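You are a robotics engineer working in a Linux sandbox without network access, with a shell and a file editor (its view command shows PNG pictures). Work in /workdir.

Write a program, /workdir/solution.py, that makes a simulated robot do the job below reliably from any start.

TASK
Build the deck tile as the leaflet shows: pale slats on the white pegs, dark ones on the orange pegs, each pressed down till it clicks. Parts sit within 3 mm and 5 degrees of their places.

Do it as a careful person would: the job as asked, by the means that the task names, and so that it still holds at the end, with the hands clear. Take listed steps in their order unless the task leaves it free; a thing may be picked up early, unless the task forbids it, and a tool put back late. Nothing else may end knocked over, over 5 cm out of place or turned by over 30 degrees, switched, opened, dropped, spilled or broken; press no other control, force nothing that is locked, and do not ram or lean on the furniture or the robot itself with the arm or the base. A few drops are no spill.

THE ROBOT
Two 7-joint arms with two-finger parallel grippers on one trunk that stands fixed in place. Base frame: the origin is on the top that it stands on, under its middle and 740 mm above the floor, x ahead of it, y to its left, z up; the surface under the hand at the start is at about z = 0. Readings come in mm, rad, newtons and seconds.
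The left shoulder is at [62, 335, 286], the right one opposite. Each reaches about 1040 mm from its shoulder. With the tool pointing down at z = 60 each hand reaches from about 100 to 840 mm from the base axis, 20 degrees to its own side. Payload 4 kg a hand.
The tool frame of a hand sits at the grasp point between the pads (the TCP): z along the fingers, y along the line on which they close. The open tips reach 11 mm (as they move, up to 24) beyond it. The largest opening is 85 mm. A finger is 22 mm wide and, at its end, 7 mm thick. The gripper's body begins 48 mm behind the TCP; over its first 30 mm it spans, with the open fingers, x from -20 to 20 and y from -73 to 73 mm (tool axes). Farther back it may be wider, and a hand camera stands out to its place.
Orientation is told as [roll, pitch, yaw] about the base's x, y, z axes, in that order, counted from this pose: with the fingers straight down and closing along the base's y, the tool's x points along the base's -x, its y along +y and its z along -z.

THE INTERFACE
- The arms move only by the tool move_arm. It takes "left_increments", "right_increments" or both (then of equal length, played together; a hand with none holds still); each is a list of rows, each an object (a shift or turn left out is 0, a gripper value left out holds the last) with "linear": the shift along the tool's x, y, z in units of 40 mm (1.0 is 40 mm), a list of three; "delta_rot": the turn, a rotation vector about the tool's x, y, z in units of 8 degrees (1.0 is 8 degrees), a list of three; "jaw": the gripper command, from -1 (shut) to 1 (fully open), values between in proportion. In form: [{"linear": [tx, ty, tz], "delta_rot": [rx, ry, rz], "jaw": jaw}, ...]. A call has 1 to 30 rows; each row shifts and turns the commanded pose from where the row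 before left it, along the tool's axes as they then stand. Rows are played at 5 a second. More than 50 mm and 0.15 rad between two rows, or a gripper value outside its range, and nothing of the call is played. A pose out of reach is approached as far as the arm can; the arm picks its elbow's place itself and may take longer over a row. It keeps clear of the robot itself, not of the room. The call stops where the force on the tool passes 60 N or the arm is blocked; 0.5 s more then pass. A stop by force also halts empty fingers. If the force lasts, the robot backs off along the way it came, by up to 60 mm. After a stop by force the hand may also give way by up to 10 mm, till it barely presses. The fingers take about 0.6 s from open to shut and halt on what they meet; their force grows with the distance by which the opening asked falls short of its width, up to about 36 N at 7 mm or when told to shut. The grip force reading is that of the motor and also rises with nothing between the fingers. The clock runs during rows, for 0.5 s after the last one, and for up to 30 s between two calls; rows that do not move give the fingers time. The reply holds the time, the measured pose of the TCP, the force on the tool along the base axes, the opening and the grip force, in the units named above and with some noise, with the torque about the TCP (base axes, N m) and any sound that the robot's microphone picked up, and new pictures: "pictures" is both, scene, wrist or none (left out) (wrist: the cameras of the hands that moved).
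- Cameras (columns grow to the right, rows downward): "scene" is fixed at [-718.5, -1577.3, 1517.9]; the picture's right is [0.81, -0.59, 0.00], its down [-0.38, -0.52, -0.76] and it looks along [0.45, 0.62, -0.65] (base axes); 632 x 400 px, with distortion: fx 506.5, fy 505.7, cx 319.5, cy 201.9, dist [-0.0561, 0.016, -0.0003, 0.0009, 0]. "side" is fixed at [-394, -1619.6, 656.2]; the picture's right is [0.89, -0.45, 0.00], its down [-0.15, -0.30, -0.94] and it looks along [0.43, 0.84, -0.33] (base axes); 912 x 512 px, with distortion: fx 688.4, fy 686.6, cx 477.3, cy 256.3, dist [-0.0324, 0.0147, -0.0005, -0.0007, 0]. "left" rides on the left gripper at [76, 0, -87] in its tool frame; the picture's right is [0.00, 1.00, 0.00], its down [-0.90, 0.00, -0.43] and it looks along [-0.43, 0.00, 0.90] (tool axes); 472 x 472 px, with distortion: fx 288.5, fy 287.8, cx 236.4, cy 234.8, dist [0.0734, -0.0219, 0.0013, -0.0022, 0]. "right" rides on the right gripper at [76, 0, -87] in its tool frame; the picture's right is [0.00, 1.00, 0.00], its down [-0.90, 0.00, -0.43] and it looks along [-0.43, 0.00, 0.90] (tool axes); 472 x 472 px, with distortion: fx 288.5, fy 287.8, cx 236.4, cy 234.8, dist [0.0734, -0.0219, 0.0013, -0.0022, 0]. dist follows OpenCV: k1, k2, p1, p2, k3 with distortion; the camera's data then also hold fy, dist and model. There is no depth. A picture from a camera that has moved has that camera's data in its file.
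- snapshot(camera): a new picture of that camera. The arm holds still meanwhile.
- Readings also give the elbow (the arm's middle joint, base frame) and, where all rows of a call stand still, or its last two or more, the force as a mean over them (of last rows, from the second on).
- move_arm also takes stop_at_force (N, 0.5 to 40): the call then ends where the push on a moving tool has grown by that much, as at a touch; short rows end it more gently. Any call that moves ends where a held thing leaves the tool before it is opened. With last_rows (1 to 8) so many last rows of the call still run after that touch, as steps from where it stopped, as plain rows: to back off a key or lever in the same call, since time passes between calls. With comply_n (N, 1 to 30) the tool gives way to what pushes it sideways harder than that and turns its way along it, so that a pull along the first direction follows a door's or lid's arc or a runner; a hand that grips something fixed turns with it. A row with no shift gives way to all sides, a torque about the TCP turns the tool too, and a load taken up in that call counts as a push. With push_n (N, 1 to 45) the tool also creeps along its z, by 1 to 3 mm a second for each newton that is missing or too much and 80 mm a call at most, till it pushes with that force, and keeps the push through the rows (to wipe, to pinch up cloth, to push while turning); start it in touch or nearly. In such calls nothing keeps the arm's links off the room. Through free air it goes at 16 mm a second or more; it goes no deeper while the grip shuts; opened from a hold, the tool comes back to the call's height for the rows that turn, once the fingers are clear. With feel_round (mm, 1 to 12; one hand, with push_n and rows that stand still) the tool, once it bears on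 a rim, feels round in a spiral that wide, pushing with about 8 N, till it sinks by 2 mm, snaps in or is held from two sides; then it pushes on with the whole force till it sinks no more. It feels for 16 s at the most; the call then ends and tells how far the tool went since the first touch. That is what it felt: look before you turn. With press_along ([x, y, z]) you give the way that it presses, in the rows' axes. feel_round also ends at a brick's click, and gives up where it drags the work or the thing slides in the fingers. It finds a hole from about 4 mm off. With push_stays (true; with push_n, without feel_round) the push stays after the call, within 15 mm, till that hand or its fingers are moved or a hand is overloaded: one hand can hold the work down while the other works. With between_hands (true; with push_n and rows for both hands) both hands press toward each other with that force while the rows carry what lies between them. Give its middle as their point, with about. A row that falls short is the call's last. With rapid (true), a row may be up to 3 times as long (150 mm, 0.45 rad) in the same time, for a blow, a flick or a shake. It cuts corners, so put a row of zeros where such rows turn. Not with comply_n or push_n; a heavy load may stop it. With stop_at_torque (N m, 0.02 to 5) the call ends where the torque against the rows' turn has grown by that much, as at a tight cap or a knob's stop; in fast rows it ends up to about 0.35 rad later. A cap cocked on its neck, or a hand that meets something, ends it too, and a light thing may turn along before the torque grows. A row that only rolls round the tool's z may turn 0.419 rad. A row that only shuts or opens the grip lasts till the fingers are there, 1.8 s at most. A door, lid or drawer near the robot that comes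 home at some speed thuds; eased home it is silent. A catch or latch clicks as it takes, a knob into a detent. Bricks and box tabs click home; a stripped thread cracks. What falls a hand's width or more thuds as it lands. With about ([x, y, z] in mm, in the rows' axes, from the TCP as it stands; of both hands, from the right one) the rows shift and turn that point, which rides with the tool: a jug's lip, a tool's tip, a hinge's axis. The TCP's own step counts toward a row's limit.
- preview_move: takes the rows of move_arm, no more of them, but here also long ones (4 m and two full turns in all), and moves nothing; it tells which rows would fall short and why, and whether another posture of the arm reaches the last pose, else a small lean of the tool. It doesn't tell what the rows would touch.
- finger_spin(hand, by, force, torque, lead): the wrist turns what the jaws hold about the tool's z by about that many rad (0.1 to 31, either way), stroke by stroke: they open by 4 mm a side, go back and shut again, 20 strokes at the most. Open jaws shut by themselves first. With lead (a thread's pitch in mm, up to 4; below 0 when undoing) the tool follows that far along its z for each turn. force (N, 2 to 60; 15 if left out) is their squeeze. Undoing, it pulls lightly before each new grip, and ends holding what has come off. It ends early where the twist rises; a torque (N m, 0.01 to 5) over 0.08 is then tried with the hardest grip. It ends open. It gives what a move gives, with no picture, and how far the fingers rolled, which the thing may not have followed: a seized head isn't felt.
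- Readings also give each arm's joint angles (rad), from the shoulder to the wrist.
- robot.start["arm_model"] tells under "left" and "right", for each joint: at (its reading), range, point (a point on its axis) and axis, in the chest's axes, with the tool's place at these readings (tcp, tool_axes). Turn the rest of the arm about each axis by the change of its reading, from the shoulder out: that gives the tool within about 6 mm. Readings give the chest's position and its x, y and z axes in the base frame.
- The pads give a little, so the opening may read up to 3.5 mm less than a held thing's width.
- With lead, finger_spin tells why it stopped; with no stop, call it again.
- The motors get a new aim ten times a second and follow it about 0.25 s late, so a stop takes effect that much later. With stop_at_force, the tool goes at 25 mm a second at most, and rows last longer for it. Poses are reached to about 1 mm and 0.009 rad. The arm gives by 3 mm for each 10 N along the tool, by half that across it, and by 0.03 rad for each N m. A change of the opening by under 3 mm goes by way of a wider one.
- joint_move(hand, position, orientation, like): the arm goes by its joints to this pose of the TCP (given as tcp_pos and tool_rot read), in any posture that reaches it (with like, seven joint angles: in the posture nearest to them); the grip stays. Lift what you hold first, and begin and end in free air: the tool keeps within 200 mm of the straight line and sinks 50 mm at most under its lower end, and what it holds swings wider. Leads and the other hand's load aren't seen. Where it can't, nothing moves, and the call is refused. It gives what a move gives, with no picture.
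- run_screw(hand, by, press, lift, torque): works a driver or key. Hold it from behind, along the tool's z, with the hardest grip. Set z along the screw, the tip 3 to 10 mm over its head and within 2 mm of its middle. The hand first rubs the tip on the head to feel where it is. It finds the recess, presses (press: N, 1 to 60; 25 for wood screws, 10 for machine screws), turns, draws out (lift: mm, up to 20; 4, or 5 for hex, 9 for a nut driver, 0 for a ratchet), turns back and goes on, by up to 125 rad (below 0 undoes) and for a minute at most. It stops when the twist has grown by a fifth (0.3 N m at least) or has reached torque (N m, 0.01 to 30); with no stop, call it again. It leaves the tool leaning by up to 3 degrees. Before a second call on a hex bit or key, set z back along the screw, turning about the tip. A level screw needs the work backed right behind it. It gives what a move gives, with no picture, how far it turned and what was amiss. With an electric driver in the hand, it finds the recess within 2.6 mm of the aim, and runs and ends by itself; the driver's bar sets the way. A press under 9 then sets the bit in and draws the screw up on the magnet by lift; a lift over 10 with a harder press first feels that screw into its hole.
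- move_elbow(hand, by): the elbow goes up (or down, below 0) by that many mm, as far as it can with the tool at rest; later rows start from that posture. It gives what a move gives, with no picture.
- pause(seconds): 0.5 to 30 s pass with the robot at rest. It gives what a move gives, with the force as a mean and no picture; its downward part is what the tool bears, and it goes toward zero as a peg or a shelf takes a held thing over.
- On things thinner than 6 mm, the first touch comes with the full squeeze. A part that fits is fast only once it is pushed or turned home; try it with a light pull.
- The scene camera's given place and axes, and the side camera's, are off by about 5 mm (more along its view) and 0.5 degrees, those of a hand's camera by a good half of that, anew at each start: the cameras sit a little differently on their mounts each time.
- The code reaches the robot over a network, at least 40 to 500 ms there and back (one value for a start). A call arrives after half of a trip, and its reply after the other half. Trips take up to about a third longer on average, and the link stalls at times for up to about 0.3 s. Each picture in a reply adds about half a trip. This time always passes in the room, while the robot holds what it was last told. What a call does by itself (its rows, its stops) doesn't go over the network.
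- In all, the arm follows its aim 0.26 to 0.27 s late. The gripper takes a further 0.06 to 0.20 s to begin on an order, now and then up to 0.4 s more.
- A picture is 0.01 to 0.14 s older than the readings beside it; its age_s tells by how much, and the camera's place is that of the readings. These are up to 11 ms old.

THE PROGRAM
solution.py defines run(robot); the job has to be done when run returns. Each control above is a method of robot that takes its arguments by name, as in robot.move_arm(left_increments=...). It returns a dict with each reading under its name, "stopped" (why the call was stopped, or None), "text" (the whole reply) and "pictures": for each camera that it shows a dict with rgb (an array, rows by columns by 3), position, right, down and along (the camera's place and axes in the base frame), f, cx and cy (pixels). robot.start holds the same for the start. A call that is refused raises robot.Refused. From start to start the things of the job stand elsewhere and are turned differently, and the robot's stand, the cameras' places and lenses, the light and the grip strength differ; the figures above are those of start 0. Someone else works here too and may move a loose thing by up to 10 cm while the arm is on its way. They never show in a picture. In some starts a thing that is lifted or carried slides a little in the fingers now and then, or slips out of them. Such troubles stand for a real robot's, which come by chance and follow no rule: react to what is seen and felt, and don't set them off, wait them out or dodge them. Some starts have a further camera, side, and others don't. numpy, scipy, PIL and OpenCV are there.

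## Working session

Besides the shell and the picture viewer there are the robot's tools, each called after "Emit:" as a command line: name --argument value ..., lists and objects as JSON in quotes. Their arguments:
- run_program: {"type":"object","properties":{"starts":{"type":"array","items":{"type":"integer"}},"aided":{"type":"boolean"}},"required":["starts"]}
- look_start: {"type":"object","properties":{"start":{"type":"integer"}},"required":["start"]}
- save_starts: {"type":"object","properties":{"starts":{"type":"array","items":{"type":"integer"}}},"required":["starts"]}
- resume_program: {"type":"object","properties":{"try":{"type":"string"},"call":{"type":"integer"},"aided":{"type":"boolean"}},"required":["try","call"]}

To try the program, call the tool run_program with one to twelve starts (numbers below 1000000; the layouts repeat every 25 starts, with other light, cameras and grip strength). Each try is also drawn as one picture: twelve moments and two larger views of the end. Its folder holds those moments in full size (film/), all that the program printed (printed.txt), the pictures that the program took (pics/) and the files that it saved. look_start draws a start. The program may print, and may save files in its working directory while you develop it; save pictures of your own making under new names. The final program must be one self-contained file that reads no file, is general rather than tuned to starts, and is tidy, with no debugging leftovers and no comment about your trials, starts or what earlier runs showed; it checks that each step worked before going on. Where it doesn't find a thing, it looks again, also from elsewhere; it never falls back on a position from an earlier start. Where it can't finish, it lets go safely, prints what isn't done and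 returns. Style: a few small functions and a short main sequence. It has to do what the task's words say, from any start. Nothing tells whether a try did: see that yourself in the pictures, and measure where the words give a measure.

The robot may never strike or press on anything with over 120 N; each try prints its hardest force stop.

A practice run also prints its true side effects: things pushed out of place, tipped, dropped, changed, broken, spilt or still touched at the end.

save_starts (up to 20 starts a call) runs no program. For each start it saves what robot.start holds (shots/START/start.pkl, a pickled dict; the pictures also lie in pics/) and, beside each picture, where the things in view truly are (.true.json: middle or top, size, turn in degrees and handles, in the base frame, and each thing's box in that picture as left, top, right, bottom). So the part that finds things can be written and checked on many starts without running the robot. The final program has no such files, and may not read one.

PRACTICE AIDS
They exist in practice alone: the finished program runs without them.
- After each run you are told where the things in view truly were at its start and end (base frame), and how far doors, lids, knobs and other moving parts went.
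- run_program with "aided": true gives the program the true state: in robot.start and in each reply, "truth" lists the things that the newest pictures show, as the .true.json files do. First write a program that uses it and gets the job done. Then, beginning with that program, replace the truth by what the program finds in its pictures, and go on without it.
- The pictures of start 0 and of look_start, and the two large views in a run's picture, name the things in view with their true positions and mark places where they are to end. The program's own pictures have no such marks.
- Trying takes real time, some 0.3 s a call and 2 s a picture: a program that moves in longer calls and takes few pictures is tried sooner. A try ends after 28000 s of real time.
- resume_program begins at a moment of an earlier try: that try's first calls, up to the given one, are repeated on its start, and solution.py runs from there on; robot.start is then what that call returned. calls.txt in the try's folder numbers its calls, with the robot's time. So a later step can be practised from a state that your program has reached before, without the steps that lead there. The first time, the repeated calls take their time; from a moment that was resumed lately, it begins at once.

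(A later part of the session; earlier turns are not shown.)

```bash
cd /workdir && cat src/a_vision.py
```

```text
"""Builds the deck tile: finds the grid and the slats, lays each slat on its pegs and presses it home.

A pose is [x, y, z, roll, pitch, yaw] in the base frame (mm, rad); a frame is its 4 x 4 matrix.
Hand frame: at the TCP, z back along the fingers, y along their closing line, the camera toward -x.
Slat frame: in the middle of the top face, x along the length.
Grid frame: under the middle of the grid, x toward the leaflet, y to its reader's left.
"""
import itertools
from collections import namedtuple
from dataclasses import dataclass

import cv2
import numpy as np
from scipy.optimize import least_squares
from scipy.spatial.distance import cdist
from scipy.spatial.transform import Rotation

PI = np.pi
LENGTH, WIDTH, THICK, CHAMFER = 144.0, 44.0, 16.0, 1.5
GRID_HALF, PEG_MIDDLE, PEG_TOP, SEATED_TOP = 150.0, 13.0, 17.5, 25.0
LEAFLET_FOOT, LEAFLET_HALF, LEAFLET_TOP, LEAFLET_LEAN = 192.0, 210.0, 265.0, 0.525

# The slats' places in the grid frame, three to each of the leaflet's steps, in its order.
Place = namedtuple("Place", "kind x y yaw")
LANES = (75, 125, 25)
PLACES = ([Place("pale", lane, 75, PI / 2) for lane in LANES] + [Place("pale", -lane, -75, PI / 2) for lane in LANES]
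          + [Place("dark", 75, -lane, 0) for lane in LANES] + [Place("dark", -75, lane, 0) for lane in LANES])
PEGS = np.array([(x + end * np.cos(yaw), y + end * np.sin(yaw), PEG_MIDDLE)
                 for _, x, y, yaw in PLACES for end in (-50, 50)])
PEG_IS_ORANGE = np.repeat([place.kind == "dark" for place in PLACES], 2)


class Setback(Exception):
    """A step did not work."""


# ---------------------------------------------------------------- geometry

def frame(pose):
    pose = np.asarray(pose, float)
    matrix = np.zeros(pose.shape[:-1] + (4, 4))
    matrix[..., :3, :3] = Rotation.from_euler("xyz", pose[..., 3:]).as_matrix()
    matrix[..., :3, 3], matrix[..., 3, 3] = pose[..., :3], 1
    return matrix


def level(x, y, z, yaw=0.0):
    return frame([x, y, z, 0, 0, yaw])


def pose_of(matrix):
    return np.r_[matrix[:3, 3], Rotation.from_matrix(matrix[:3, :3]).as_euler("xyz")]


def transform(matrix, points):
    return np.asarray(points, float) @ matrix[:3, :3].T + matrix[:3, 3]


def raised(pose, by):
    return pose + [0, 0, by, 0, 0, 0]


def wrap(angle, period=2 * PI):
    return (angle + period / 2) % period - period / 2


def norm(vectors):
    return np.linalg.norm(vectors, axis=-1)


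def heading(angle):
    return np.array([np.cos(angle), np.sin(angle)])


def lattice(xs, ys, z):
    x, y = np.meshgrid(xs, ys)
    return np.dstack([x, y, np.full(x.shape, float(z))])


def on_table(slat_frame):
    return slat_frame[2, 3] < THICK + 3 and norm(slat_frame[:2, 2]) < 0.04


def apart(a, b):
    """How far two frames lie from each other, seen from above."""
    return norm(a[:2, 3] - b[:2, 3])


def gap_to_slat(slat_frame, points):
    """How far points lie outside a slat's outline, seen from above."""
    local = transform(np.linalg.inv(slat_frame), points)[..., :2]
    return norm(np.maximum(abs(local) - [LENGTH / 2, WIDTH / 2], 0))


# ---------------------------------------------------------------- seeing

class View:
    """A picture and its camera's frame; for a hand camera, gap is the opening of the fingers."""

    def __init__(self, picture, gap=None):
        self.rgb, self.gap = np.asarray(picture["rgb"], np.float32), gap
        axes = np.column_stack([picture[name] for name in ("right", "down", "along")])
        self.frame = level(*picture["position"])
        self.frame[:3, :3] = Rotation.from_matrix(axes).as_matrix()
        self.focal = np.array([picture["f"], picture.get("fy", picture["f"])])
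        self.centre = np.array([picture["cx"], picture["cy"]])
        self.dist = picture.get("dist", np.zeros(5))

    def pixels(self, points):
        local = transform(np.linalg.inv(self.frame), points)
        x, y = (np.clip(local[..., i] / np.maximum(local[..., 2], 1e-6), -1.3, 1.3) for i in (0, 1))
        k1, k2, p1, p2, k3 = self.dist
        r = x * x + y * y
        gain = 1 + r * (k1 + r * (k2 + r * k3))
        return self.centre + self.focal * np.stack([x * gain + 2 * p1 * x * y + p2 * (r + 2 * x * x),
                                                    y * gain + 2 * p2 * x * y + p1 * (r + 2 * y * y)], -1)

    def shows(self, points):
        """Which points are in the picture and not behind the hand's own fingers."""
        pixels = self.pixels(points)
        shown = ((pixels > 1) & (pixels < np.array(self.rgb.shape[1::-1]) - 2)).all(-1)
        if self.gap is not None:
            x, y = np.moveaxis((pixels - self.centre) / self.focal, -1, 0)
            shown &= (y < 0.06) | (abs(x) < (self.gap + 10) / 270) & (y < 0.58) | (abs(x) < 0.2) & (y < 0.74)
        return shown

    def colours(self, points):
        pixels = self.pixels(points).astype(np.float32)
        return cv2.remap(self.rgb, pixels, None, cv2.INTER_LINEAR, borderMode=cv2.BORDER_REPLICATE)


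def hues(colours):
    """How red against green, and how green against blue, whatever the brightness."""
    red, green, blue = np.moveaxis(colours + 2, -1, 0)
    return (red - green) / (red + green), (green - blue) / (green + blue)


def is_wood(colours, kind):
    red, yellow = hues(colours)
    wood = (red > -0.015) & (yellow > 0.04) & (red + yellow > 0.085)
    dark = (red > 0.11) & (red > 0.85 * yellow)
    return wood & dark if kind == "dark" else (wood | (colours[..., 0] > 248)) & ~dark


def spot_pegs(view):
    """Rows (x, y, is orange) of the small bright spots that have dark all round them."""
    span = np.arange(-450, 450, 1.5)
    points = lattice(view.frame[0, 3] + span, view.frame[1, 3] + span, PEG_MIDDLE)
    colours = cv2.GaussianBlur(view.colours(points), (0, 0), 1.0)
    red = colours[..., 0]
    ring = abs(np.hypot(*np.mgrid[-7:8, -7:8]) - 6) < 0.6
    spots = (red > 1.4 * cv2.dilate(red, ring.astype(np.uint8))) & (red > 50) & view.shows(points)
    spots &= (red == cv2.dilate(red, np.ones((9, 9)))) & (hues(colours)[0] > -0.05)
    return np.column_stack([points[spots][:, :2], hues(colours[spots])[0] > 0.12])


def find_grid(views):
    """The grid's frame, but for a half turn, from its pattern of pegs; None where that is in doubt."""
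    spots = np.vstack([spot_pegs(view) for view in views])
    links = (spots[:, None, :2] - spots[:, :2]).reshape(-1, 2)
    links = links[abs(norm(links) - 50) < 4]
    if not len(links):
        return None
    square = np.angle(np.exp(4j * np.arctan2(links[:, 1], links[:, 0])).sum()) / 4
    guesses = []
    for yaw in (square, square + PI / 2):
        centres = spots[:, None, :2] - transform(level(0, 0, 0, yaw), PEGS)[:, :2]
        centres = centres[spots[:, 2:] == PEG_IS_ORANGE]
        for agree in norm(centres[:, None] - centres) < 14:
            guesses.append((agree.sum(), np.r_[centres[agree].mean(0), 100 * yaw]))
    votes, best = max(guesses, key=lambda guess: guess[0])
    rival = max(count for count, other in guesses if norm(other - best) > 30)
    return level(*best[:2], 0, best[2] / 100) if votes >= max(8, rival + 2) else None


def measure_pegs(view, grid, bare):
    """The bare pegs that the view shows: their places in the grid frame and their exact pixels."""
    span = np.arange(-10, 10.1, 0.4)
    patch = lattice(span, span, 0)
    radius = norm(patch)
    pegs, pixels = [], []
    for peg in PEGS[bare]:
        middle = transform(grid, peg)
        for reach in (10, 8, 7, 6.5):
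            red = view.colours(middle + patch)[..., 0]
            dark, bright = np.median(red[(radius > 6.5) & (radius < 9)]), np.percentile(red[radius < reach], 93)
            threshold = 0.5 if reach > 7 else 0.15
            weight = np.clip(((red - dark) / max(bright - dark, 1) - threshold) / 0.2, 0, 1) * (radius < reach)
            middle = middle + np.tensordot(weight, patch, 2) / max(weight.sum(), 1)
        if bright > 1.6 * dark and 40 < weight.sum() * 0.4 ** 2 < 100 and view.shows(middle + patch).all():
            pegs.append(peg)
            pixels.append(view.pixels(middle))
    return np.reshape(pegs, (-1, 3)), np.reshape(pixels, (-1, 2))


def paper_along(view, grid, ys):
    """For each y of the grid frame: up to 1 where the leaflet's foot is seen, down to -1 where the table is."""
    points = np.array([[(LEAFLET_FOOT + LEAFLET_LEAN * z, y, z) for y in ys] for z in range(15, 70, 5)])
    points = transform(grid, points)
    colours = view.colours(points)
    red, yellow = hues(colours)
    paper = (abs(red) < 0.04) & (abs(yellow - 0.02) < 0.045) & (colours[..., 1] > 85)
    return ((1.0 * paper - (red < -0.055)) * view.shows(points)).mean(0)


def shading(colours):
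    """Colours in terms in which a change of hue counts for more than a shadow."""
    return np.stack([*hues(colours + 10), 0.25 * np.log(colours.mean(-1) + 15)], -1).astype(np.float32)


def outline_scores(layers):
    """How well a slat lying along the rows fits at each pixel of a plan (2 mm a pixel) of shading and wood."""
    along, across = (np.minimum(norm(cv2.Sobel(layers[..., :3], -1, *axis)) / 0.32, 1) for axis in ((1, 0), (0, 1)))
    sides, ends = cv2.blur(across, (67, 1)), cv2.blur(cv2.dilate(along, np.ones((1, 3))), (1, 17))
    edges = [np.roll(sides, by, 0) for by in (-11, 11)] + [np.roll(ends, by, 1) for by in (-36, 36)]
    return (np.mean(edges, 0) + np.min(edges, 0)) / 2 - cv2.blur(across + 2 * (1 - layers[..., 3]), (69, 19))


def spot_slats(view, kind, around, radius, top=THICK):
    """Rough frames, best first, of slat-sized outlines filled with that kind of wood at that height."""
    span = np.arange(-radius - LENGTH / 2, radius + LENGTH / 2, 2)
    points = lattice(around[0] + span, around[1] + span, top)
    colours = view.colours(points)
    wood = is_wood(colours, kind) & view.shows(points)
    layers, found = np.dstack([shading(colours), wood]), []
    blobs = cv2.findContours(cv2.dilate(wood.astype(np.uint8), None), cv2.RETR_EXTERNAL, cv2.CHAIN_APPROX_SIMPLE)[0]
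    for blob in (blob for blob in blobs if cv2.contourArea(blob) * 4 > 0.8 * LENGTH * WIDTH):
        middle, extent = cv2.minEnclosingCircle(blob)
        half = int(extent) + 8
        for yaw in np.arange(0, PI, PI / 60):
            warp = (level(*middle, 0, yaw) @ level(-half, -half, 0))[:2, [0, 1, 3]]
            score = outline_scores(cv2.warpAffine(layers, warp, (2 * half, 2 * half),
                                                  flags=cv2.INTER_LINEAR | cv2.WARP_INVERSE_MAP))
            for row, column in np.argwhere((score > 0.25) & (score == cv2.dilate(score, np.ones((9, 9))))):
                found.append((score[row, column], level(*points[0, 0, :2] + 2 * warp @ [column, row, 1], top, yaw)))
    kept = []
    for _, slat in sorted(found, key=lambda pair: -pair[0]):
        if all(gap_to_slat(other, slat[:3, 3]) > 8 for other in kept):
            kept.append(slat)
    return kept


def trace_edge(view, slat, axis, side, reach):
    """Looks for one edge of a slat's outline within reach of where its frame puts it.

    Gives points of that edge in the slat frame, the pixels where they are seen, the edge's
    normals in the picture and its contrast; None where too little of it is in view."""
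    half, outward = (LENGTH / 2, WIDTH / 2), side * np.eye(3)[axis]
    spread = np.linspace(-1, 1, (12, 36)[axis])[:, None]
    eye = transform(np.linalg.inv(slat), view.frame[:3, 3])
    slant = (half[axis] - eye @ outward) / eye[2]
    inset, depth = (0, THICK) if slant < 0 else (0, CHAMFER) if slant < 1 else (CHAMFER, 0)
    edge = outward * (half[axis] - inset) + spread * np.eye(3)[1 - axis] * (half[1 - axis] - 5) - [0, 0, depth]
    shown = view.shows(transform(slat, edge))
    if shown.mean() < 0.3:
        return None
    edge, spread = edge[shown], spread[shown] - spread[shown].mean()
    offsets = np.linspace(-reach - 2, reach + 2, 61)
    step = offsets[1] - offsets[0]
    best = (-np.inf, None)
    for skew in np.linspace(-1, 1, 21) * reach * (0.4, 0.8)[axis]:
        strip = edge[:, None] + (offsets + skew * spread)[..., None] * outward
        shades = shading(view.colours(transform(slat, strip)))
        unlike = -shades[..., 0] if slant < -0.12 else norm(shades - shades[:, :4].mean(1, keepdims=True))
        rise = np.gradient(cv2.GaussianBlur(unlike, (0, 1), 0.5 / step), step, axis=1)
        rise = np.sort(rise, 0)[:len(rise) * 4 // 5].mean(0)[4:-4]
        if rise.max() > best[0]:
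            best = (rise.max(), strip[:, 4 + rise.argmax()])
    pixels = view.pixels(transform(slat, best[1]))
    normals = np.gradient(pixels, axis=0)[:, ::-1] * [1, -1]
    return edge, pixels, normals / norm(normals)[:, None], best[0]


def fit_slat(view, guess, play, reaches=(7, 3, 1.5)):
    """Fits a slat's frame to its outline. play: how far (mm) its height and its ends may be off the guess.

    Gives the frame and the misfit in pixels."""
    slack = np.array([30, 30, play, play / 140, play / 70, 0.5])
    shift = np.zeros(6)
    for reach in reaches:
        slat = guess @ frame(shift)
        traces = [trace_edge(view, slat, axis, side, reach) for axis in (0, 1) for side in (-1, 1)]
        traces = [trace for trace in traces if trace and trace[3] > 0.012]
        if len(traces) < 3:
            return guess, np.inf
        edge, pixels, normals = (np.vstack([trace[i] for trace in traces]) for i in range(3))
        weights = np.concatenate([np.full(len(trace[0]), 2 / np.sqrt(len(trace[0]))) for trace in traces])

        def misfit(trial):
            errors = ((view.pixels(transform(guess @ frame(trial), edge)) - pixels) * normals).sum(1)
            return np.r_[errors * weights, trial / slack]

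        shift = least_squares(misfit, shift, x_scale=[1, 1, 1, 0.02, 0.02, 0.02]).x
    return guess @ frame(shift), norm(misfit(shift)[:-6]) / norm(weights)
```

```bash
cd /workdir && cat src/b_motion.py
```

```text
# ---------------------------------------------------------------- moving

def chain(start, end, radius, count):
    """Balls (x, y, z, radius) in a row from start to end."""
    centres = np.linspace(*np.broadcast_arrays(start, end), count, axis=-2)
    return np.concatenate([centres, np.full(centres.shape[:-1] + (1,), radius)], -1)


TO_TOOL = np.array([-1, 1, -1])
CAMERA = np.array([-76.0, 0, 87])
FULL_GAP, MARGIN = 85.0, 20.0
TRUST = np.array([0.35, 0.35, 0.7, 0.15, 0.15, 0.15])  # the share of a settled pose's error that is corrected
HAND = np.vstack([chain((0, -25, -5), (0, 25, -5), 18, 2), chain((0, -45, 55), (0, 45, 55), 28, 2),
                  chain((0, 0, 100), (0, 0, 300), 48, 5), chain((-58, -22, 150), (-58, 22, 150), 26, 2),
                  [(-80, 0, 92, 28)]])
ELBOW, ELBOW_SWING = len(HAND) + 5, 130.0  # which ball is the elbow, and the room that it needs
MAST = np.vstack([chain((0, 0, 10), (0, 0, 50), 52, 2), chain((-100, 0, 100), (70, 0, 100), 42, 5),
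                  chain((-20, 0, 100), (-200, 0, 1000), 36, 18)])
OUTLINE = lattice(np.linspace(-LENGTH / 2, LENGTH / 2, 7), [-WIDTH / 2, WIDTH / 2], 0).reshape(-1, 3)


def between(poses, step, turn):
    """Poses in straight lines through the given ones, no more than step mm and turn rad apart."""
    path = [poses[0]]
    for start, end in zip(poses, poses[1:]):
        count = int(np.ceil(max(1, norm((end - start)[:3]) / step, abs(end - start)[3:].sum() / turn)))
        path += list(np.linspace(start, end, count + 1)[1:])


class Arm:
    """One arm with its hand and camera. The yaw of its poses is wound as its last joint is."""

    def __init__(self, robot, side, site):
        self.robot, self.side, self.site, self.reply = robot, side, site, robot.start
        self.outward = 1 if side == "left" else -1
        model = robot.start["arm_model"][side]
        joints = np.array(model["point"])
        self.shoulder = np.r_[joints[0, :2], joints[1, 2]] + robot.start["chest position"]
        self.upper, self.fore = norm(joints[3] - joints[1]), norm(joints[5] - joints[3])
        self.hand = norm(joints[5] - model["tcp"])
        self.pillar = chain(self.shoulder * [1, 1, 0], self.shoulder, 54, 7)
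        self.aim = self.wound(np.r_[self.read("tcp_pos"), self.read("tool_rot")])
        twist = PI - self.outward * self.read("joint angles")[6]
        self.aim[5] += 2 * PI * round((twist - self.posture(self.aim[None])[2][0]) / (2 * PI))
        self.rest, self.picked_at, self.other, self.clicked = self.aim.copy(), None, None, False
        self.mount = level(*-transform(np.linalg.inv(View(robot.start["pictures"][side]).frame), self.aim[:3]))

    def read(self, name):
        return self.reply[f"{self.side}_{name}"]

    def pose(self):
        """The measured pose."""
        return np.r_[self.read("tcp_pos"), self.aim[3:] + wrap(self.read("tool_rot") - self.aim[3:])]

    def view(self):
        """The hand camera's picture in the last reply, placed by the camera's calibrated mount."""
        view = View(self.reply["pictures"][self.side], self.read("finger_gap"))
        view.frame[:3, 3] = self.read("tcp_pos")
        view.frame = view.frame @ self.mount
        return view

    def holds_slat(self):
        return abs(self.read("finger_gap") - WIDTH) < 4 and self.read("grasp_force") > 5

    def wound(self, pose):
        """The same pose with the yaw at which the last joint reaches it."""
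        x, y, _ = transform(frame(pose), [0, 0, self.hand]) - self.shoulder
        middle = np.arctan2(y, x) + PI
        return np.r_[pose[:5], middle + wrap(pose[5] - middle)]

    def posture(self, poses):
        """With the elbow up: the balls of hand and arm, the mm of reach to spare and the last joint's twist."""
        hands = frame(poses)
        sideways, back = hands[:, :3, 1], hands[:, :3, 2]
        wrist = poses[:, :3] + self.hand * back
        x, y, z = (wrist - self.shoulder).T
        span, bearing = norm(wrist - self.shoulder), np.arctan2(y, x)
        rise = np.arcsin(z / span) + np.arccos(np.clip(
            (self.upper ** 2 + span ** 2 - self.fore ** 2) / (2 * self.upper * span), -1, 1))
        elbow = self.shoulder + self.upper * np.column_stack(
            [np.cos(rise) * np.cos(bearing), np.cos(rise) * np.sin(bearing), np.sin(rise)])
        across = np.column_stack([-np.sin(bearing), np.cos(bearing), 0 * z])
        hinge = np.cross(back, wrist - elbow)
        hinge *= np.sign((hinge * across).sum(1))[:, None]
        twist = np.arctan2((np.cross(hinge, sideways) * back).sum(1), (hinge * sideways).sum(1))
        twist = poses[:, 5] - bearing + wrap(twist - poses[:, 5] + bearing)
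        bend = np.arccos(np.clip(((elbow - wrist) * back).sum(1) / norm(elbow - wrist), -1, 1))
        spare = np.min([span - 245, self.upper + self.fore - 4 - span, 200 * (2 - bend),
                        100 * (PI - 0.4 - abs(twist - PI)), 100 * (2.7 - abs(bearing))], 0)
        balls = np.tile(HAND, (len(poses), 1, 1))
        balls[..., :3] = np.einsum("nij,kj->nki", hands[:, :3, :3], HAND[:, :3]) + poses[:, None, :3]
        return np.hstack([balls, chain(wrist, elbow, 52, 6), chain(elbow, self.shoulder, 52, 7)]), spare, twist

    def room(self, poses, held=None):
        """For each pose, the mm left to the nearest obstacle or limit of the arm."""
        poses = np.atleast_2d(poses)
        balls, spare, _ = self.posture(poses)
        spare = np.min([spare, (balls[:, 2:, 2] - balls[:, 2:, 3]).min(1),
                        self.site.gap_to_wall(balls[:, ELBOW, :3]) - ELBOW_SWING], 0)
        count = len(HAND)
        if held is not None:
            rim = np.einsum("nij,kj->nki", frame(poses), np.c_[transform(held, OUTLINE), np.ones(len(OUTLINE))])
            balls, count = np.hstack([rim, balls]), count + len(OUTLINE)
        fixed = np.vstack([MAST, self.other.pillar, self.other.posture(self.other.rest[None])[0][0]])
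        for mine, others in ((balls, fixed), (balls[:, :count], self.pillar)):
            gaps = cdist(mine[..., :3].reshape(-1, 3), others[:, :3]) - others[:, 3]
            spare = np.minimum(spare, (gaps.min(1).reshape(len(poses), -1) - mine[..., 3]).min(1))
        return np.minimum(spare, (self.site.gap_to_leaflet(balls[..., :3]) - balls[..., 3]).min(1))

    def routes(self, start, goal, held=None):
        """Clear ways from start to goal, the plainest first, each as its poses after the start."""
        need = min(MARGIN, *self.room([start, goal], held)) - 2
        for way in itertools.chain([[]], self.detours(start, goal)):
            if self.room(between([start, *way, goal], 25, 0.2), held).min() >= need:
                yield [*way, goal]

    def detours(self, start, goal):
        """Poses to go by where the straight way is not clear."""
        top = max(start[2], goal[2])
        yield [raised(start, top - start[2]), raised(goal, top - goal[2])]
        vias = np.array([[*self.shoulder[:2] + radius * heading(bearing), z, *(start + share * (goal - start))[3:]]
                         for radius in (290, 350, 450, 560) for bearing in np.arange(-2.2, 2.3, 0.2)
                         for z in (top, top + 150) for share in (0.5, 0, 1)])
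        vias = vias[self.room(vias) > MARGIN]
        vias = vias[np.argsort(norm((vias - start)[:, :3]) + norm((vias - goal)[:, :3]) + 3 * vias[:, 2], kind="stable")]
        yield from ([via] for via in vias)
        for z in (top + 150, top + 300):
            yield from ([raised(pose, z - pose[2]) for pose in (start, via, goal)] for via in vias[:60])

    def rows(self, poses, step, turn):
        path = frame(between([self.aim, *poses], step, turn))
        steps = np.linalg.inv(path[:-1]) @ path[1:]
        turns = Rotation.from_matrix(steps[:, :3, :3]).as_rotvec()
        return [{"linear": (TO_TOOL * shift / 40).tolist(), "delta_rot": (TO_TOOL * np.degrees(turn) / 8).tolist()}
                for shift, turn in zip(steps[:, :3, 3], turns)]

    def can_follow(self, poses):
        """Asks the robot whether the arm gets through these poses."""
        rows = next(rows for size in itertools.count(1) if len(rows := self.rows(poses, 40 * size, 0.14 * size)) <= 30)
        return "would fall short" not in self.robot.preview_move(**{f"{self.side}_increments": rows})["text"]

    def play(self, *poses, step=40, gap=None, settle=False, look=False, **options):
        """Moves straight through the poses, step mm a row, the fingers going to gap. Tells whether it was stopped."""
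        rows = self.rows(poses, step, 0.14) if poses else [{"linear": [0, 0, 0]}]
        if gap is not None:
            rows[0]["jaw"] = 2 * gap / FULL_GAP - 1
        rows += [{"linear": [0, 0, 0]}] * 2 * (settle or look)
        for first in range(0, len(rows), 30):
            if look and first + 30 >= len(rows):
                options["pictures"] = "wrist"
            self.reply = self.robot.move_arm(**{f"{self.side}_increments": rows[first:first + 30]}, **options)
            self.clicked |= any(sound in str(self.reply.get("heard")) for sound in ("snap", "click"))
            stopped, short = bool(self.reply["stopped"]), "out of reach" in self.reply["text"]
            if stopped or short:
                break
        self.aim = np.array(poses[-1] if poses else self.aim)
        error = self.pose() - self.aim
        astray = abs(error) > ([2, 2, 0, 0.02, 0.02, 0.02] if stopped or short else [5, 5, 5, 0.03, 0.03, 0.03])
        self.aim += error * np.where(astray, 1, TRUST * (settle or look))
        if "held thing left" in str(self.reply["stopped"]):
            raise Setback("the slat slipped out of the fingers")
        if short or stopped and "stop_at_force" not in options:
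            raise Setback(f"the {self.side} arm did not get through: {self.reply['stopped'] or 'out of reach'}")
        return stopped

    def lift(self, height, **options):
        """Goes straight up to that height, if it is lower."""
        if self.aim[2] < height - 3:
            self.play(raised(self.aim, height - self.aim[2]), step=20, **options)

    def go(self, goal, held=None, then=(), **options):
        """Takes a clear way to the goal, one after which the arm can go on through the poses in then."""
        self.raise_elbow()
        for way in itertools.islice(self.routes(self.aim, goal, held), 0, 24, 4):
            if self.can_follow([*way, *then]):
                self.play(*way, **options)
                return
            note("preview refused", self.side, self.aim, way, then)  #D
        raise Setback(f"the {self.side} arm has no clear way to {goal[:3].round()}")

    def raise_elbow(self):
        """Brings the elbow back up where turns of the wrist have swung it aside."""
        stray = self.posture(self.aim[None])[0][0, ELBOW, :3] - self.read("elbow")
        if norm(stray) > 85:
            note("elbow strays", self.side, stray.round())  #D
            self.reply = self.robot.move_elbow(hand=self.side, by=float(abs(stray[2]) + 5))

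    def choose_rest(self):
        """Picks a high pose, as far out of the other arm's way as the room allows."""
        poses = [np.r_[self.shoulder[:2] + radius * heading(bearing), z, 0, 0, bearing + PI]
                 for bearing in self.outward * np.arange(1.0, -0.7, -0.1) for radius, z in ((320, 450), (450, 490))]
        self.rest = poses[np.argmax(np.minimum(self.room(poses), MARGIN))]

    def park(self):
        if norm((self.aim - self.rest)[:3]) > 20:
            self.lift(120)
            self.go(self.rest)
            self.raise_elbow()

    def viewpoint(self, target, distance, yaw, pitch=0.0):
        """The pose from which the camera has the target at that distance, well clear of the fingers."""
        pose = np.array([0, 0, 0, 0, pitch, yaw], float)
        pose[:3] = target - transform(frame(pose), CAMERA + distance * np.array([0.14, 0, -0.99]))
        return self.wound(pose)
```

```bash
cd /workdir && cat src/c_site.py
```

```text
# ---------------------------------------------------------------- the workplace

ANY_TOP = (THICK, 28.0, SEATED_TOP + THICK)  # the heights at which a fallen slat is looked for


@dataclass(eq=False)
class Slat:
    kind: str
    frame: np.ndarray


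class Site:
    """What is known of the workplace: the grid, the leaflet, and the loose and the seated slats."""
    YS = np.arange(-500, 501, 5.0)
    BACK = 400.0

    def __init__(self):
        self.grid, self.paper, self.leaflet = None, np.zeros(len(self.YS)), None
        self.loose, self.seated = [], []
        self.failed, self.doubts = [], []  # hand poses that came to nothing, and points that need a new look
        self.table = [(-GRID_HALF, -GRID_HALF), (GRID_HALF, GRID_HALF)]

    def local(self, points):
        return transform(np.linalg.inv(self.grid), points)

    def seat(self, place):
        """The frame of a slat that is home in that place."""
        return self.grid @ level(place.x, place.y, SEATED_TOP, place.yaw)

    def place_under(self, slat):
        """The place onto whose pegs a loose slat has sunk, if any."""
        return next((place for place in PLACES if place.kind == slat.kind and same_slat(self.seat(place), slat.frame)
                     and norm((self.seat(place) - slat.frame)[:3, 3]) < 3.5), None)

    def has_slat_for(self, place):
        return any(slat.kind == place.kind and self.place_under(slat) in (None, place) for slat in self.loose)

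    def bare_pegs(self):
        pegs = transform(self.grid, PEGS)
        return np.all([np.ones(len(pegs))] + [gap_to_slat(slat, pegs) > 8 for slat in self.slat_frames()], 0)

    def slat_frames(self, but=None):
        return [slat.frame for slat in self.loose if slat is not but] + [self.seat(place) for place in self.seated]

    def gap_to_grid(self, points):
        return abs(self.local(points)[..., :2]).max(-1) - GRID_HALF

    def gap_to_wall(self, points):
        """How far points are from the wall that may stand behind the leaflet."""
        return self.BACK - (0 * points if self.grid is None else self.local(points))[..., 0]

    def gap_to_leaflet(self, points):
        """How far points are from the leaflet and the wall."""
        if self.grid is None:
            return points[..., 2] - LEAFLET_TOP
        x, y, z = np.moveaxis(self.local(points), -1, 0)
        front = (LEAFLET_FOOT - 5 + LEAFLET_LEAN * z - x) / np.hypot(1, LEAFLET_LEAN)
        gaps = np.array([np.maximum(front, z - LEAFLET_TOP), np.maximum(self.leaflet[0] - y, y - self.leaflet[1])])
        return np.minimum(np.hypot(*np.maximum(gaps, 0)) + np.minimum(gaps.max(0), 0), self.gap_to_wall(points))

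    def locate(self, views):
        """Finds the grid and the leaflet beside it. Tells whether the views leave no doubt."""
        grid = find_grid(views)
        if grid is None:
            return False
        sides = [grid, grid @ level(0, 0, 0, PI)]
        paper = [self.leaflet_fits(sum(paper_along(view, side, self.YS) for view in views)).max() for side in sides]
        if max(paper) < max(10, 2 * min(paper)):
            return False
        self.grid = sides[np.argmax(paper)]
        for view in views:
            self.notice(view)
        return True

    @staticmethod
    def leaflet_fits(paper):
        return np.convolve(paper, np.ones(int(2 * LEAFLET_HALF / 5) + 1), "same")

    def notice(self, view, tops=(THICK,)):
        """Brings the leaflet's span and the list of loose slats up to date with a hand camera's view."""
        seen = paper_along(view, self.grid, self.YS)
        self.paper += seen - 0.7 * abs(seen) * self.paper
        fits = self.leaflet_fits(self.paper)
        middles = self.YS[fits > fits.max() - 1]
        self.leaflet = (middles.min() - LEAFLET_HALF, middles.max() + LEAFLET_HALF)
        found = [slat for _, slat in sorted(self.sightings(view, tops), key=lambda pair: pair[0])]
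        unseen = [slat for slat in self.loose if not view.shows(transform(slat.frame, 1.2 * OUTLINE)).all()]
        distinct = []
        for slat in found + unseen:
            if not any(same_slat(slat.frame, other.frame) for other in distinct):
                distinct.append(slat)
        self.loose = [slat for slat in distinct if not self.cuts_seated(slat.frame)]
        self.table += [self.local(slat.frame[:3, 3])[:2] for slat in found]
        note("notice", np.round(self.leaflet), [(s.kind[0], pose_of(s.frame)) for s in found if s in self.loose], view=view, slats=[s.frame for s in found if s in self.loose])  #D

    def sightings(self, view, tops):
        """Slats that fit the view, each with a rank: lying flat on the table or in a place is the likelier."""
        ray = view.frame[:3, :3] @ [0, -0.2, 1]
        for top, kind in itertools.product(tops, ("pale", "dark")):
            distance = (view.frame[2, 3] - top) / max(-ray[2], 0.5)
            for guess in spot_slats(view, kind, view.frame[:3, 3] + distance * ray, 0.8 * distance, top):
                trials = [(guess, 1.5)]
                if top > THICK:
                    trials = [(seat, 1.5) for seat in map(self.seat, PLACES) if same_slat(seat, guess)]
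                    trials += [(guess, 15)] if view.shows(transform(guess, OUTLINE)).mean() > 0.9 else []
                for start, play in trials:
                    fitted, misfit = fit_slat(view, start, play)
                    if misfit < 1.2 and self.can_lie(fitted):
                        yield misfit + 0.03 * play, Slat(kind, fitted)

    def can_lie(self, slat):
        """Rules out the leaflet's drawings, other benches' work and what would be sunk in the table or the grid."""
        points = transform(slat, 0.9 * OUTLINE)
        return (self.gap_to_leaflet(slat[:3, 3]) > 0 and self.gap_to_grid(slat[:3, 3]) < 600
                and (points[:, 2] > THICK - 4 * np.sign(self.gap_to_grid(points))).all())

    def cuts_seated(self, slat):
        points = transform(slat, 0.7 * OUTLINE)
        low = points[points[:, 2] < SEATED_TOP + THICK / 2]
        return any((gap_to_slat(self.seat(place), low) == 0).any() for place in self.seated)

    def adjust(self, arm, views, calibrate=False):
        """Refits the grid to the pegs in the arm's views and, with calibrate, its camera's mount too."""
        sightings = [(view, view.frame, *measure_pegs(view, self.grid, self.bare_pegs())) for view in views]
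        slack = np.array([5, 5, 0.02, 3, 3, 3, 0.006, 0.006, 0.006] if calibrate else [0.7, 0.7, 0.005] + [1e-6] * 6)

        def misfit(scaled):
            change, errors = scaled * slack, [scaled]
            for view, camera, pegs, pixels in sightings:
                view.frame = camera @ frame(change[3:])
                places = transform(self.grid @ level(*change[:2], 0, change[2]), pegs)
                errors.append((view.pixels(places) - pixels).ravel() / 0.5)
            return np.concatenate(errors)

        best = least_squares(misfit, np.zeros(9), loss="soft_l1").x
        errors, change = misfit(best)[9:], best * slack
        self.grid, arm.mount = self.grid @ level(*change[:2], 0, change[2]), arm.mount @ frame(change[3:])
        note("adjust", arm.side, [len(s[2]) for s in sightings], "rms", round(0.5 * np.sqrt(np.mean(errors ** 2)), 2) if len(errors) else None, "grid", pose_of(self.grid), change[3:] if calibrate else "")  #D
        return (abs(errors) < 2).sum() // 2


def same_slat(a, b):
    """Whether two frames overlap too much to be of two slats."""
    return gap_to_slat(a, b[:3, 3]) < 5 and abs(a[:3, 0] @ b[:3, 0]) > 0.95


def find_workplace(site, arms):
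    """Finds the grid and the leaflet, from other places high between the hands if need be."""
    views = [arm.view() for arm in arms]
    middle = np.mean([arm.aim[1] for arm in arms])
    for x, aside in ((400, 150), (300, 130), (520, 130), (400, 280)):
        for arm in arms:
            if site.locate(views):
                return
            try:
                arm.lift(LEAFLET_TOP + 90)
                y = middle + arm.outward * aside
                yaw = np.arctan2(y - arm.shoulder[1], x - arm.shoulder[0]) + arm.outward * 0.8
                arm.go(arm.wound(np.array([x, y, LEAFLET_TOP + 90, 0, 0, yaw])), look=True)
                views.append(arm.view())
            except Setback as setback:
                print(f"Looking for the grid: {setback}.")
    if not site.locate(views):
        raise Setback("the grid and its leaflet were not found")


def calibrate(site, arm):
    """Looks at the pegs from several sides, to learn where the camera sits on the hand."""
    arm.other.park()
    views = []
    x, y, _ = site.grid[:3, 3] - arm.shoulder
    turns = sorted((0.9, 2.4, 3.9, 5.4), key=lambda turn: abs(np.arctan2(y, x) + turn - arm.aim[5]))
    for index, turn in enumerate(turns):
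        yaw, aside = np.arctan2(y, x) + turn, (60, -60)[index % 2]
        poses = np.array([arm.viewpoint(transform(site.grid, [ahead, across, PEG_TOP]), (330, 230)[index // 2], yaw)
                          for across in (aside, 0, -aside) for ahead in (0, -70, 70)])
        try:
            arm.go(poses[np.argmax(np.minimum(arm.room(poses), MARGIN))], look=True)
            views.append(arm.view())
        except Setback as setback:
            print(f"Leaving out one view of the grid: {setback}.")
    site.adjust(arm, views, calibrate=True)
    if site.adjust(arm, views, calibrate=True) < 12:
        raise Setback(f"the {arm.side} camera does not see the pegs")
    for view in views:
        site.notice(view)


def look_at(arms, target, distance, turned=0.0):
    """A view of the target, by the arm that has the shortest way; turned asks for another side."""
    options = []
    for arm, pitch, yaw in itertools.product(arms, (0, -0.3, 0.3, -0.6, 0.6, 0.9), np.arange(0, 2 * PI, PI / 6)):
        pose = arm.viewpoint(target, distance, arm.aim[5] + yaw, pitch)
        if pose[2] > 95 and arm.room(pose)[0] > MARGIN:
            cost = norm((pose - arm.aim)[:3]) + 1500 * abs(pitch) + 150 * abs(abs(pose[5] - arm.aim[5]) - turned)
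            options.append((cost, arm, pose))
    for _, arm, pose in sorted(options, key=lambda option: option[0])[:12:3]:
        arm.other.park()
        try:
            arm.lift(TRAVEL)
            arm.go(pose, gap=FULL_GAP, look=True)
            return arm, arm.view()
        except Setback as setback:
            print(f"Trying another viewpoint: {setback}.")
    raise Setback(f"no camera gets a view of {np.round(target[:2])}")


def search(site, arms, place, everywhere):
    """Looks over the table, first where the scene camera hints at one, till a slat for the place is in sight."""
    scene = View(arms[0].robot.snapshot(camera="scene")["pictures"]["scene"])
    hints = [hint[:3, 3] for hint in spot_slats(scene, place.kind, site.grid[:2, 3], 650) if site.can_lie(hint)]
    side = 1 if place.kind == "pale" else -1
    sweep = [(x, y * side, THICK) for y in (0, 300, 520, -300, -520) for x in (0, -260, 260)]
    for target in sorted(hints, key=site.gap_to_grid)[:3] + list(transform(site.grid, sweep)):
        if site.gap_to_leaflet(target) > 0:
            try:
                site.notice(look_at(arms, target, 380, everywhere)[1], ANY_TOP if everywhere else (THICK,))
            except Setback as setback:
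                print(f"Searching: {setback}.")
        if site.has_slat_for(place):
            return
    raise Setback(f"no loose {place.kind} slat is to be seen")
```

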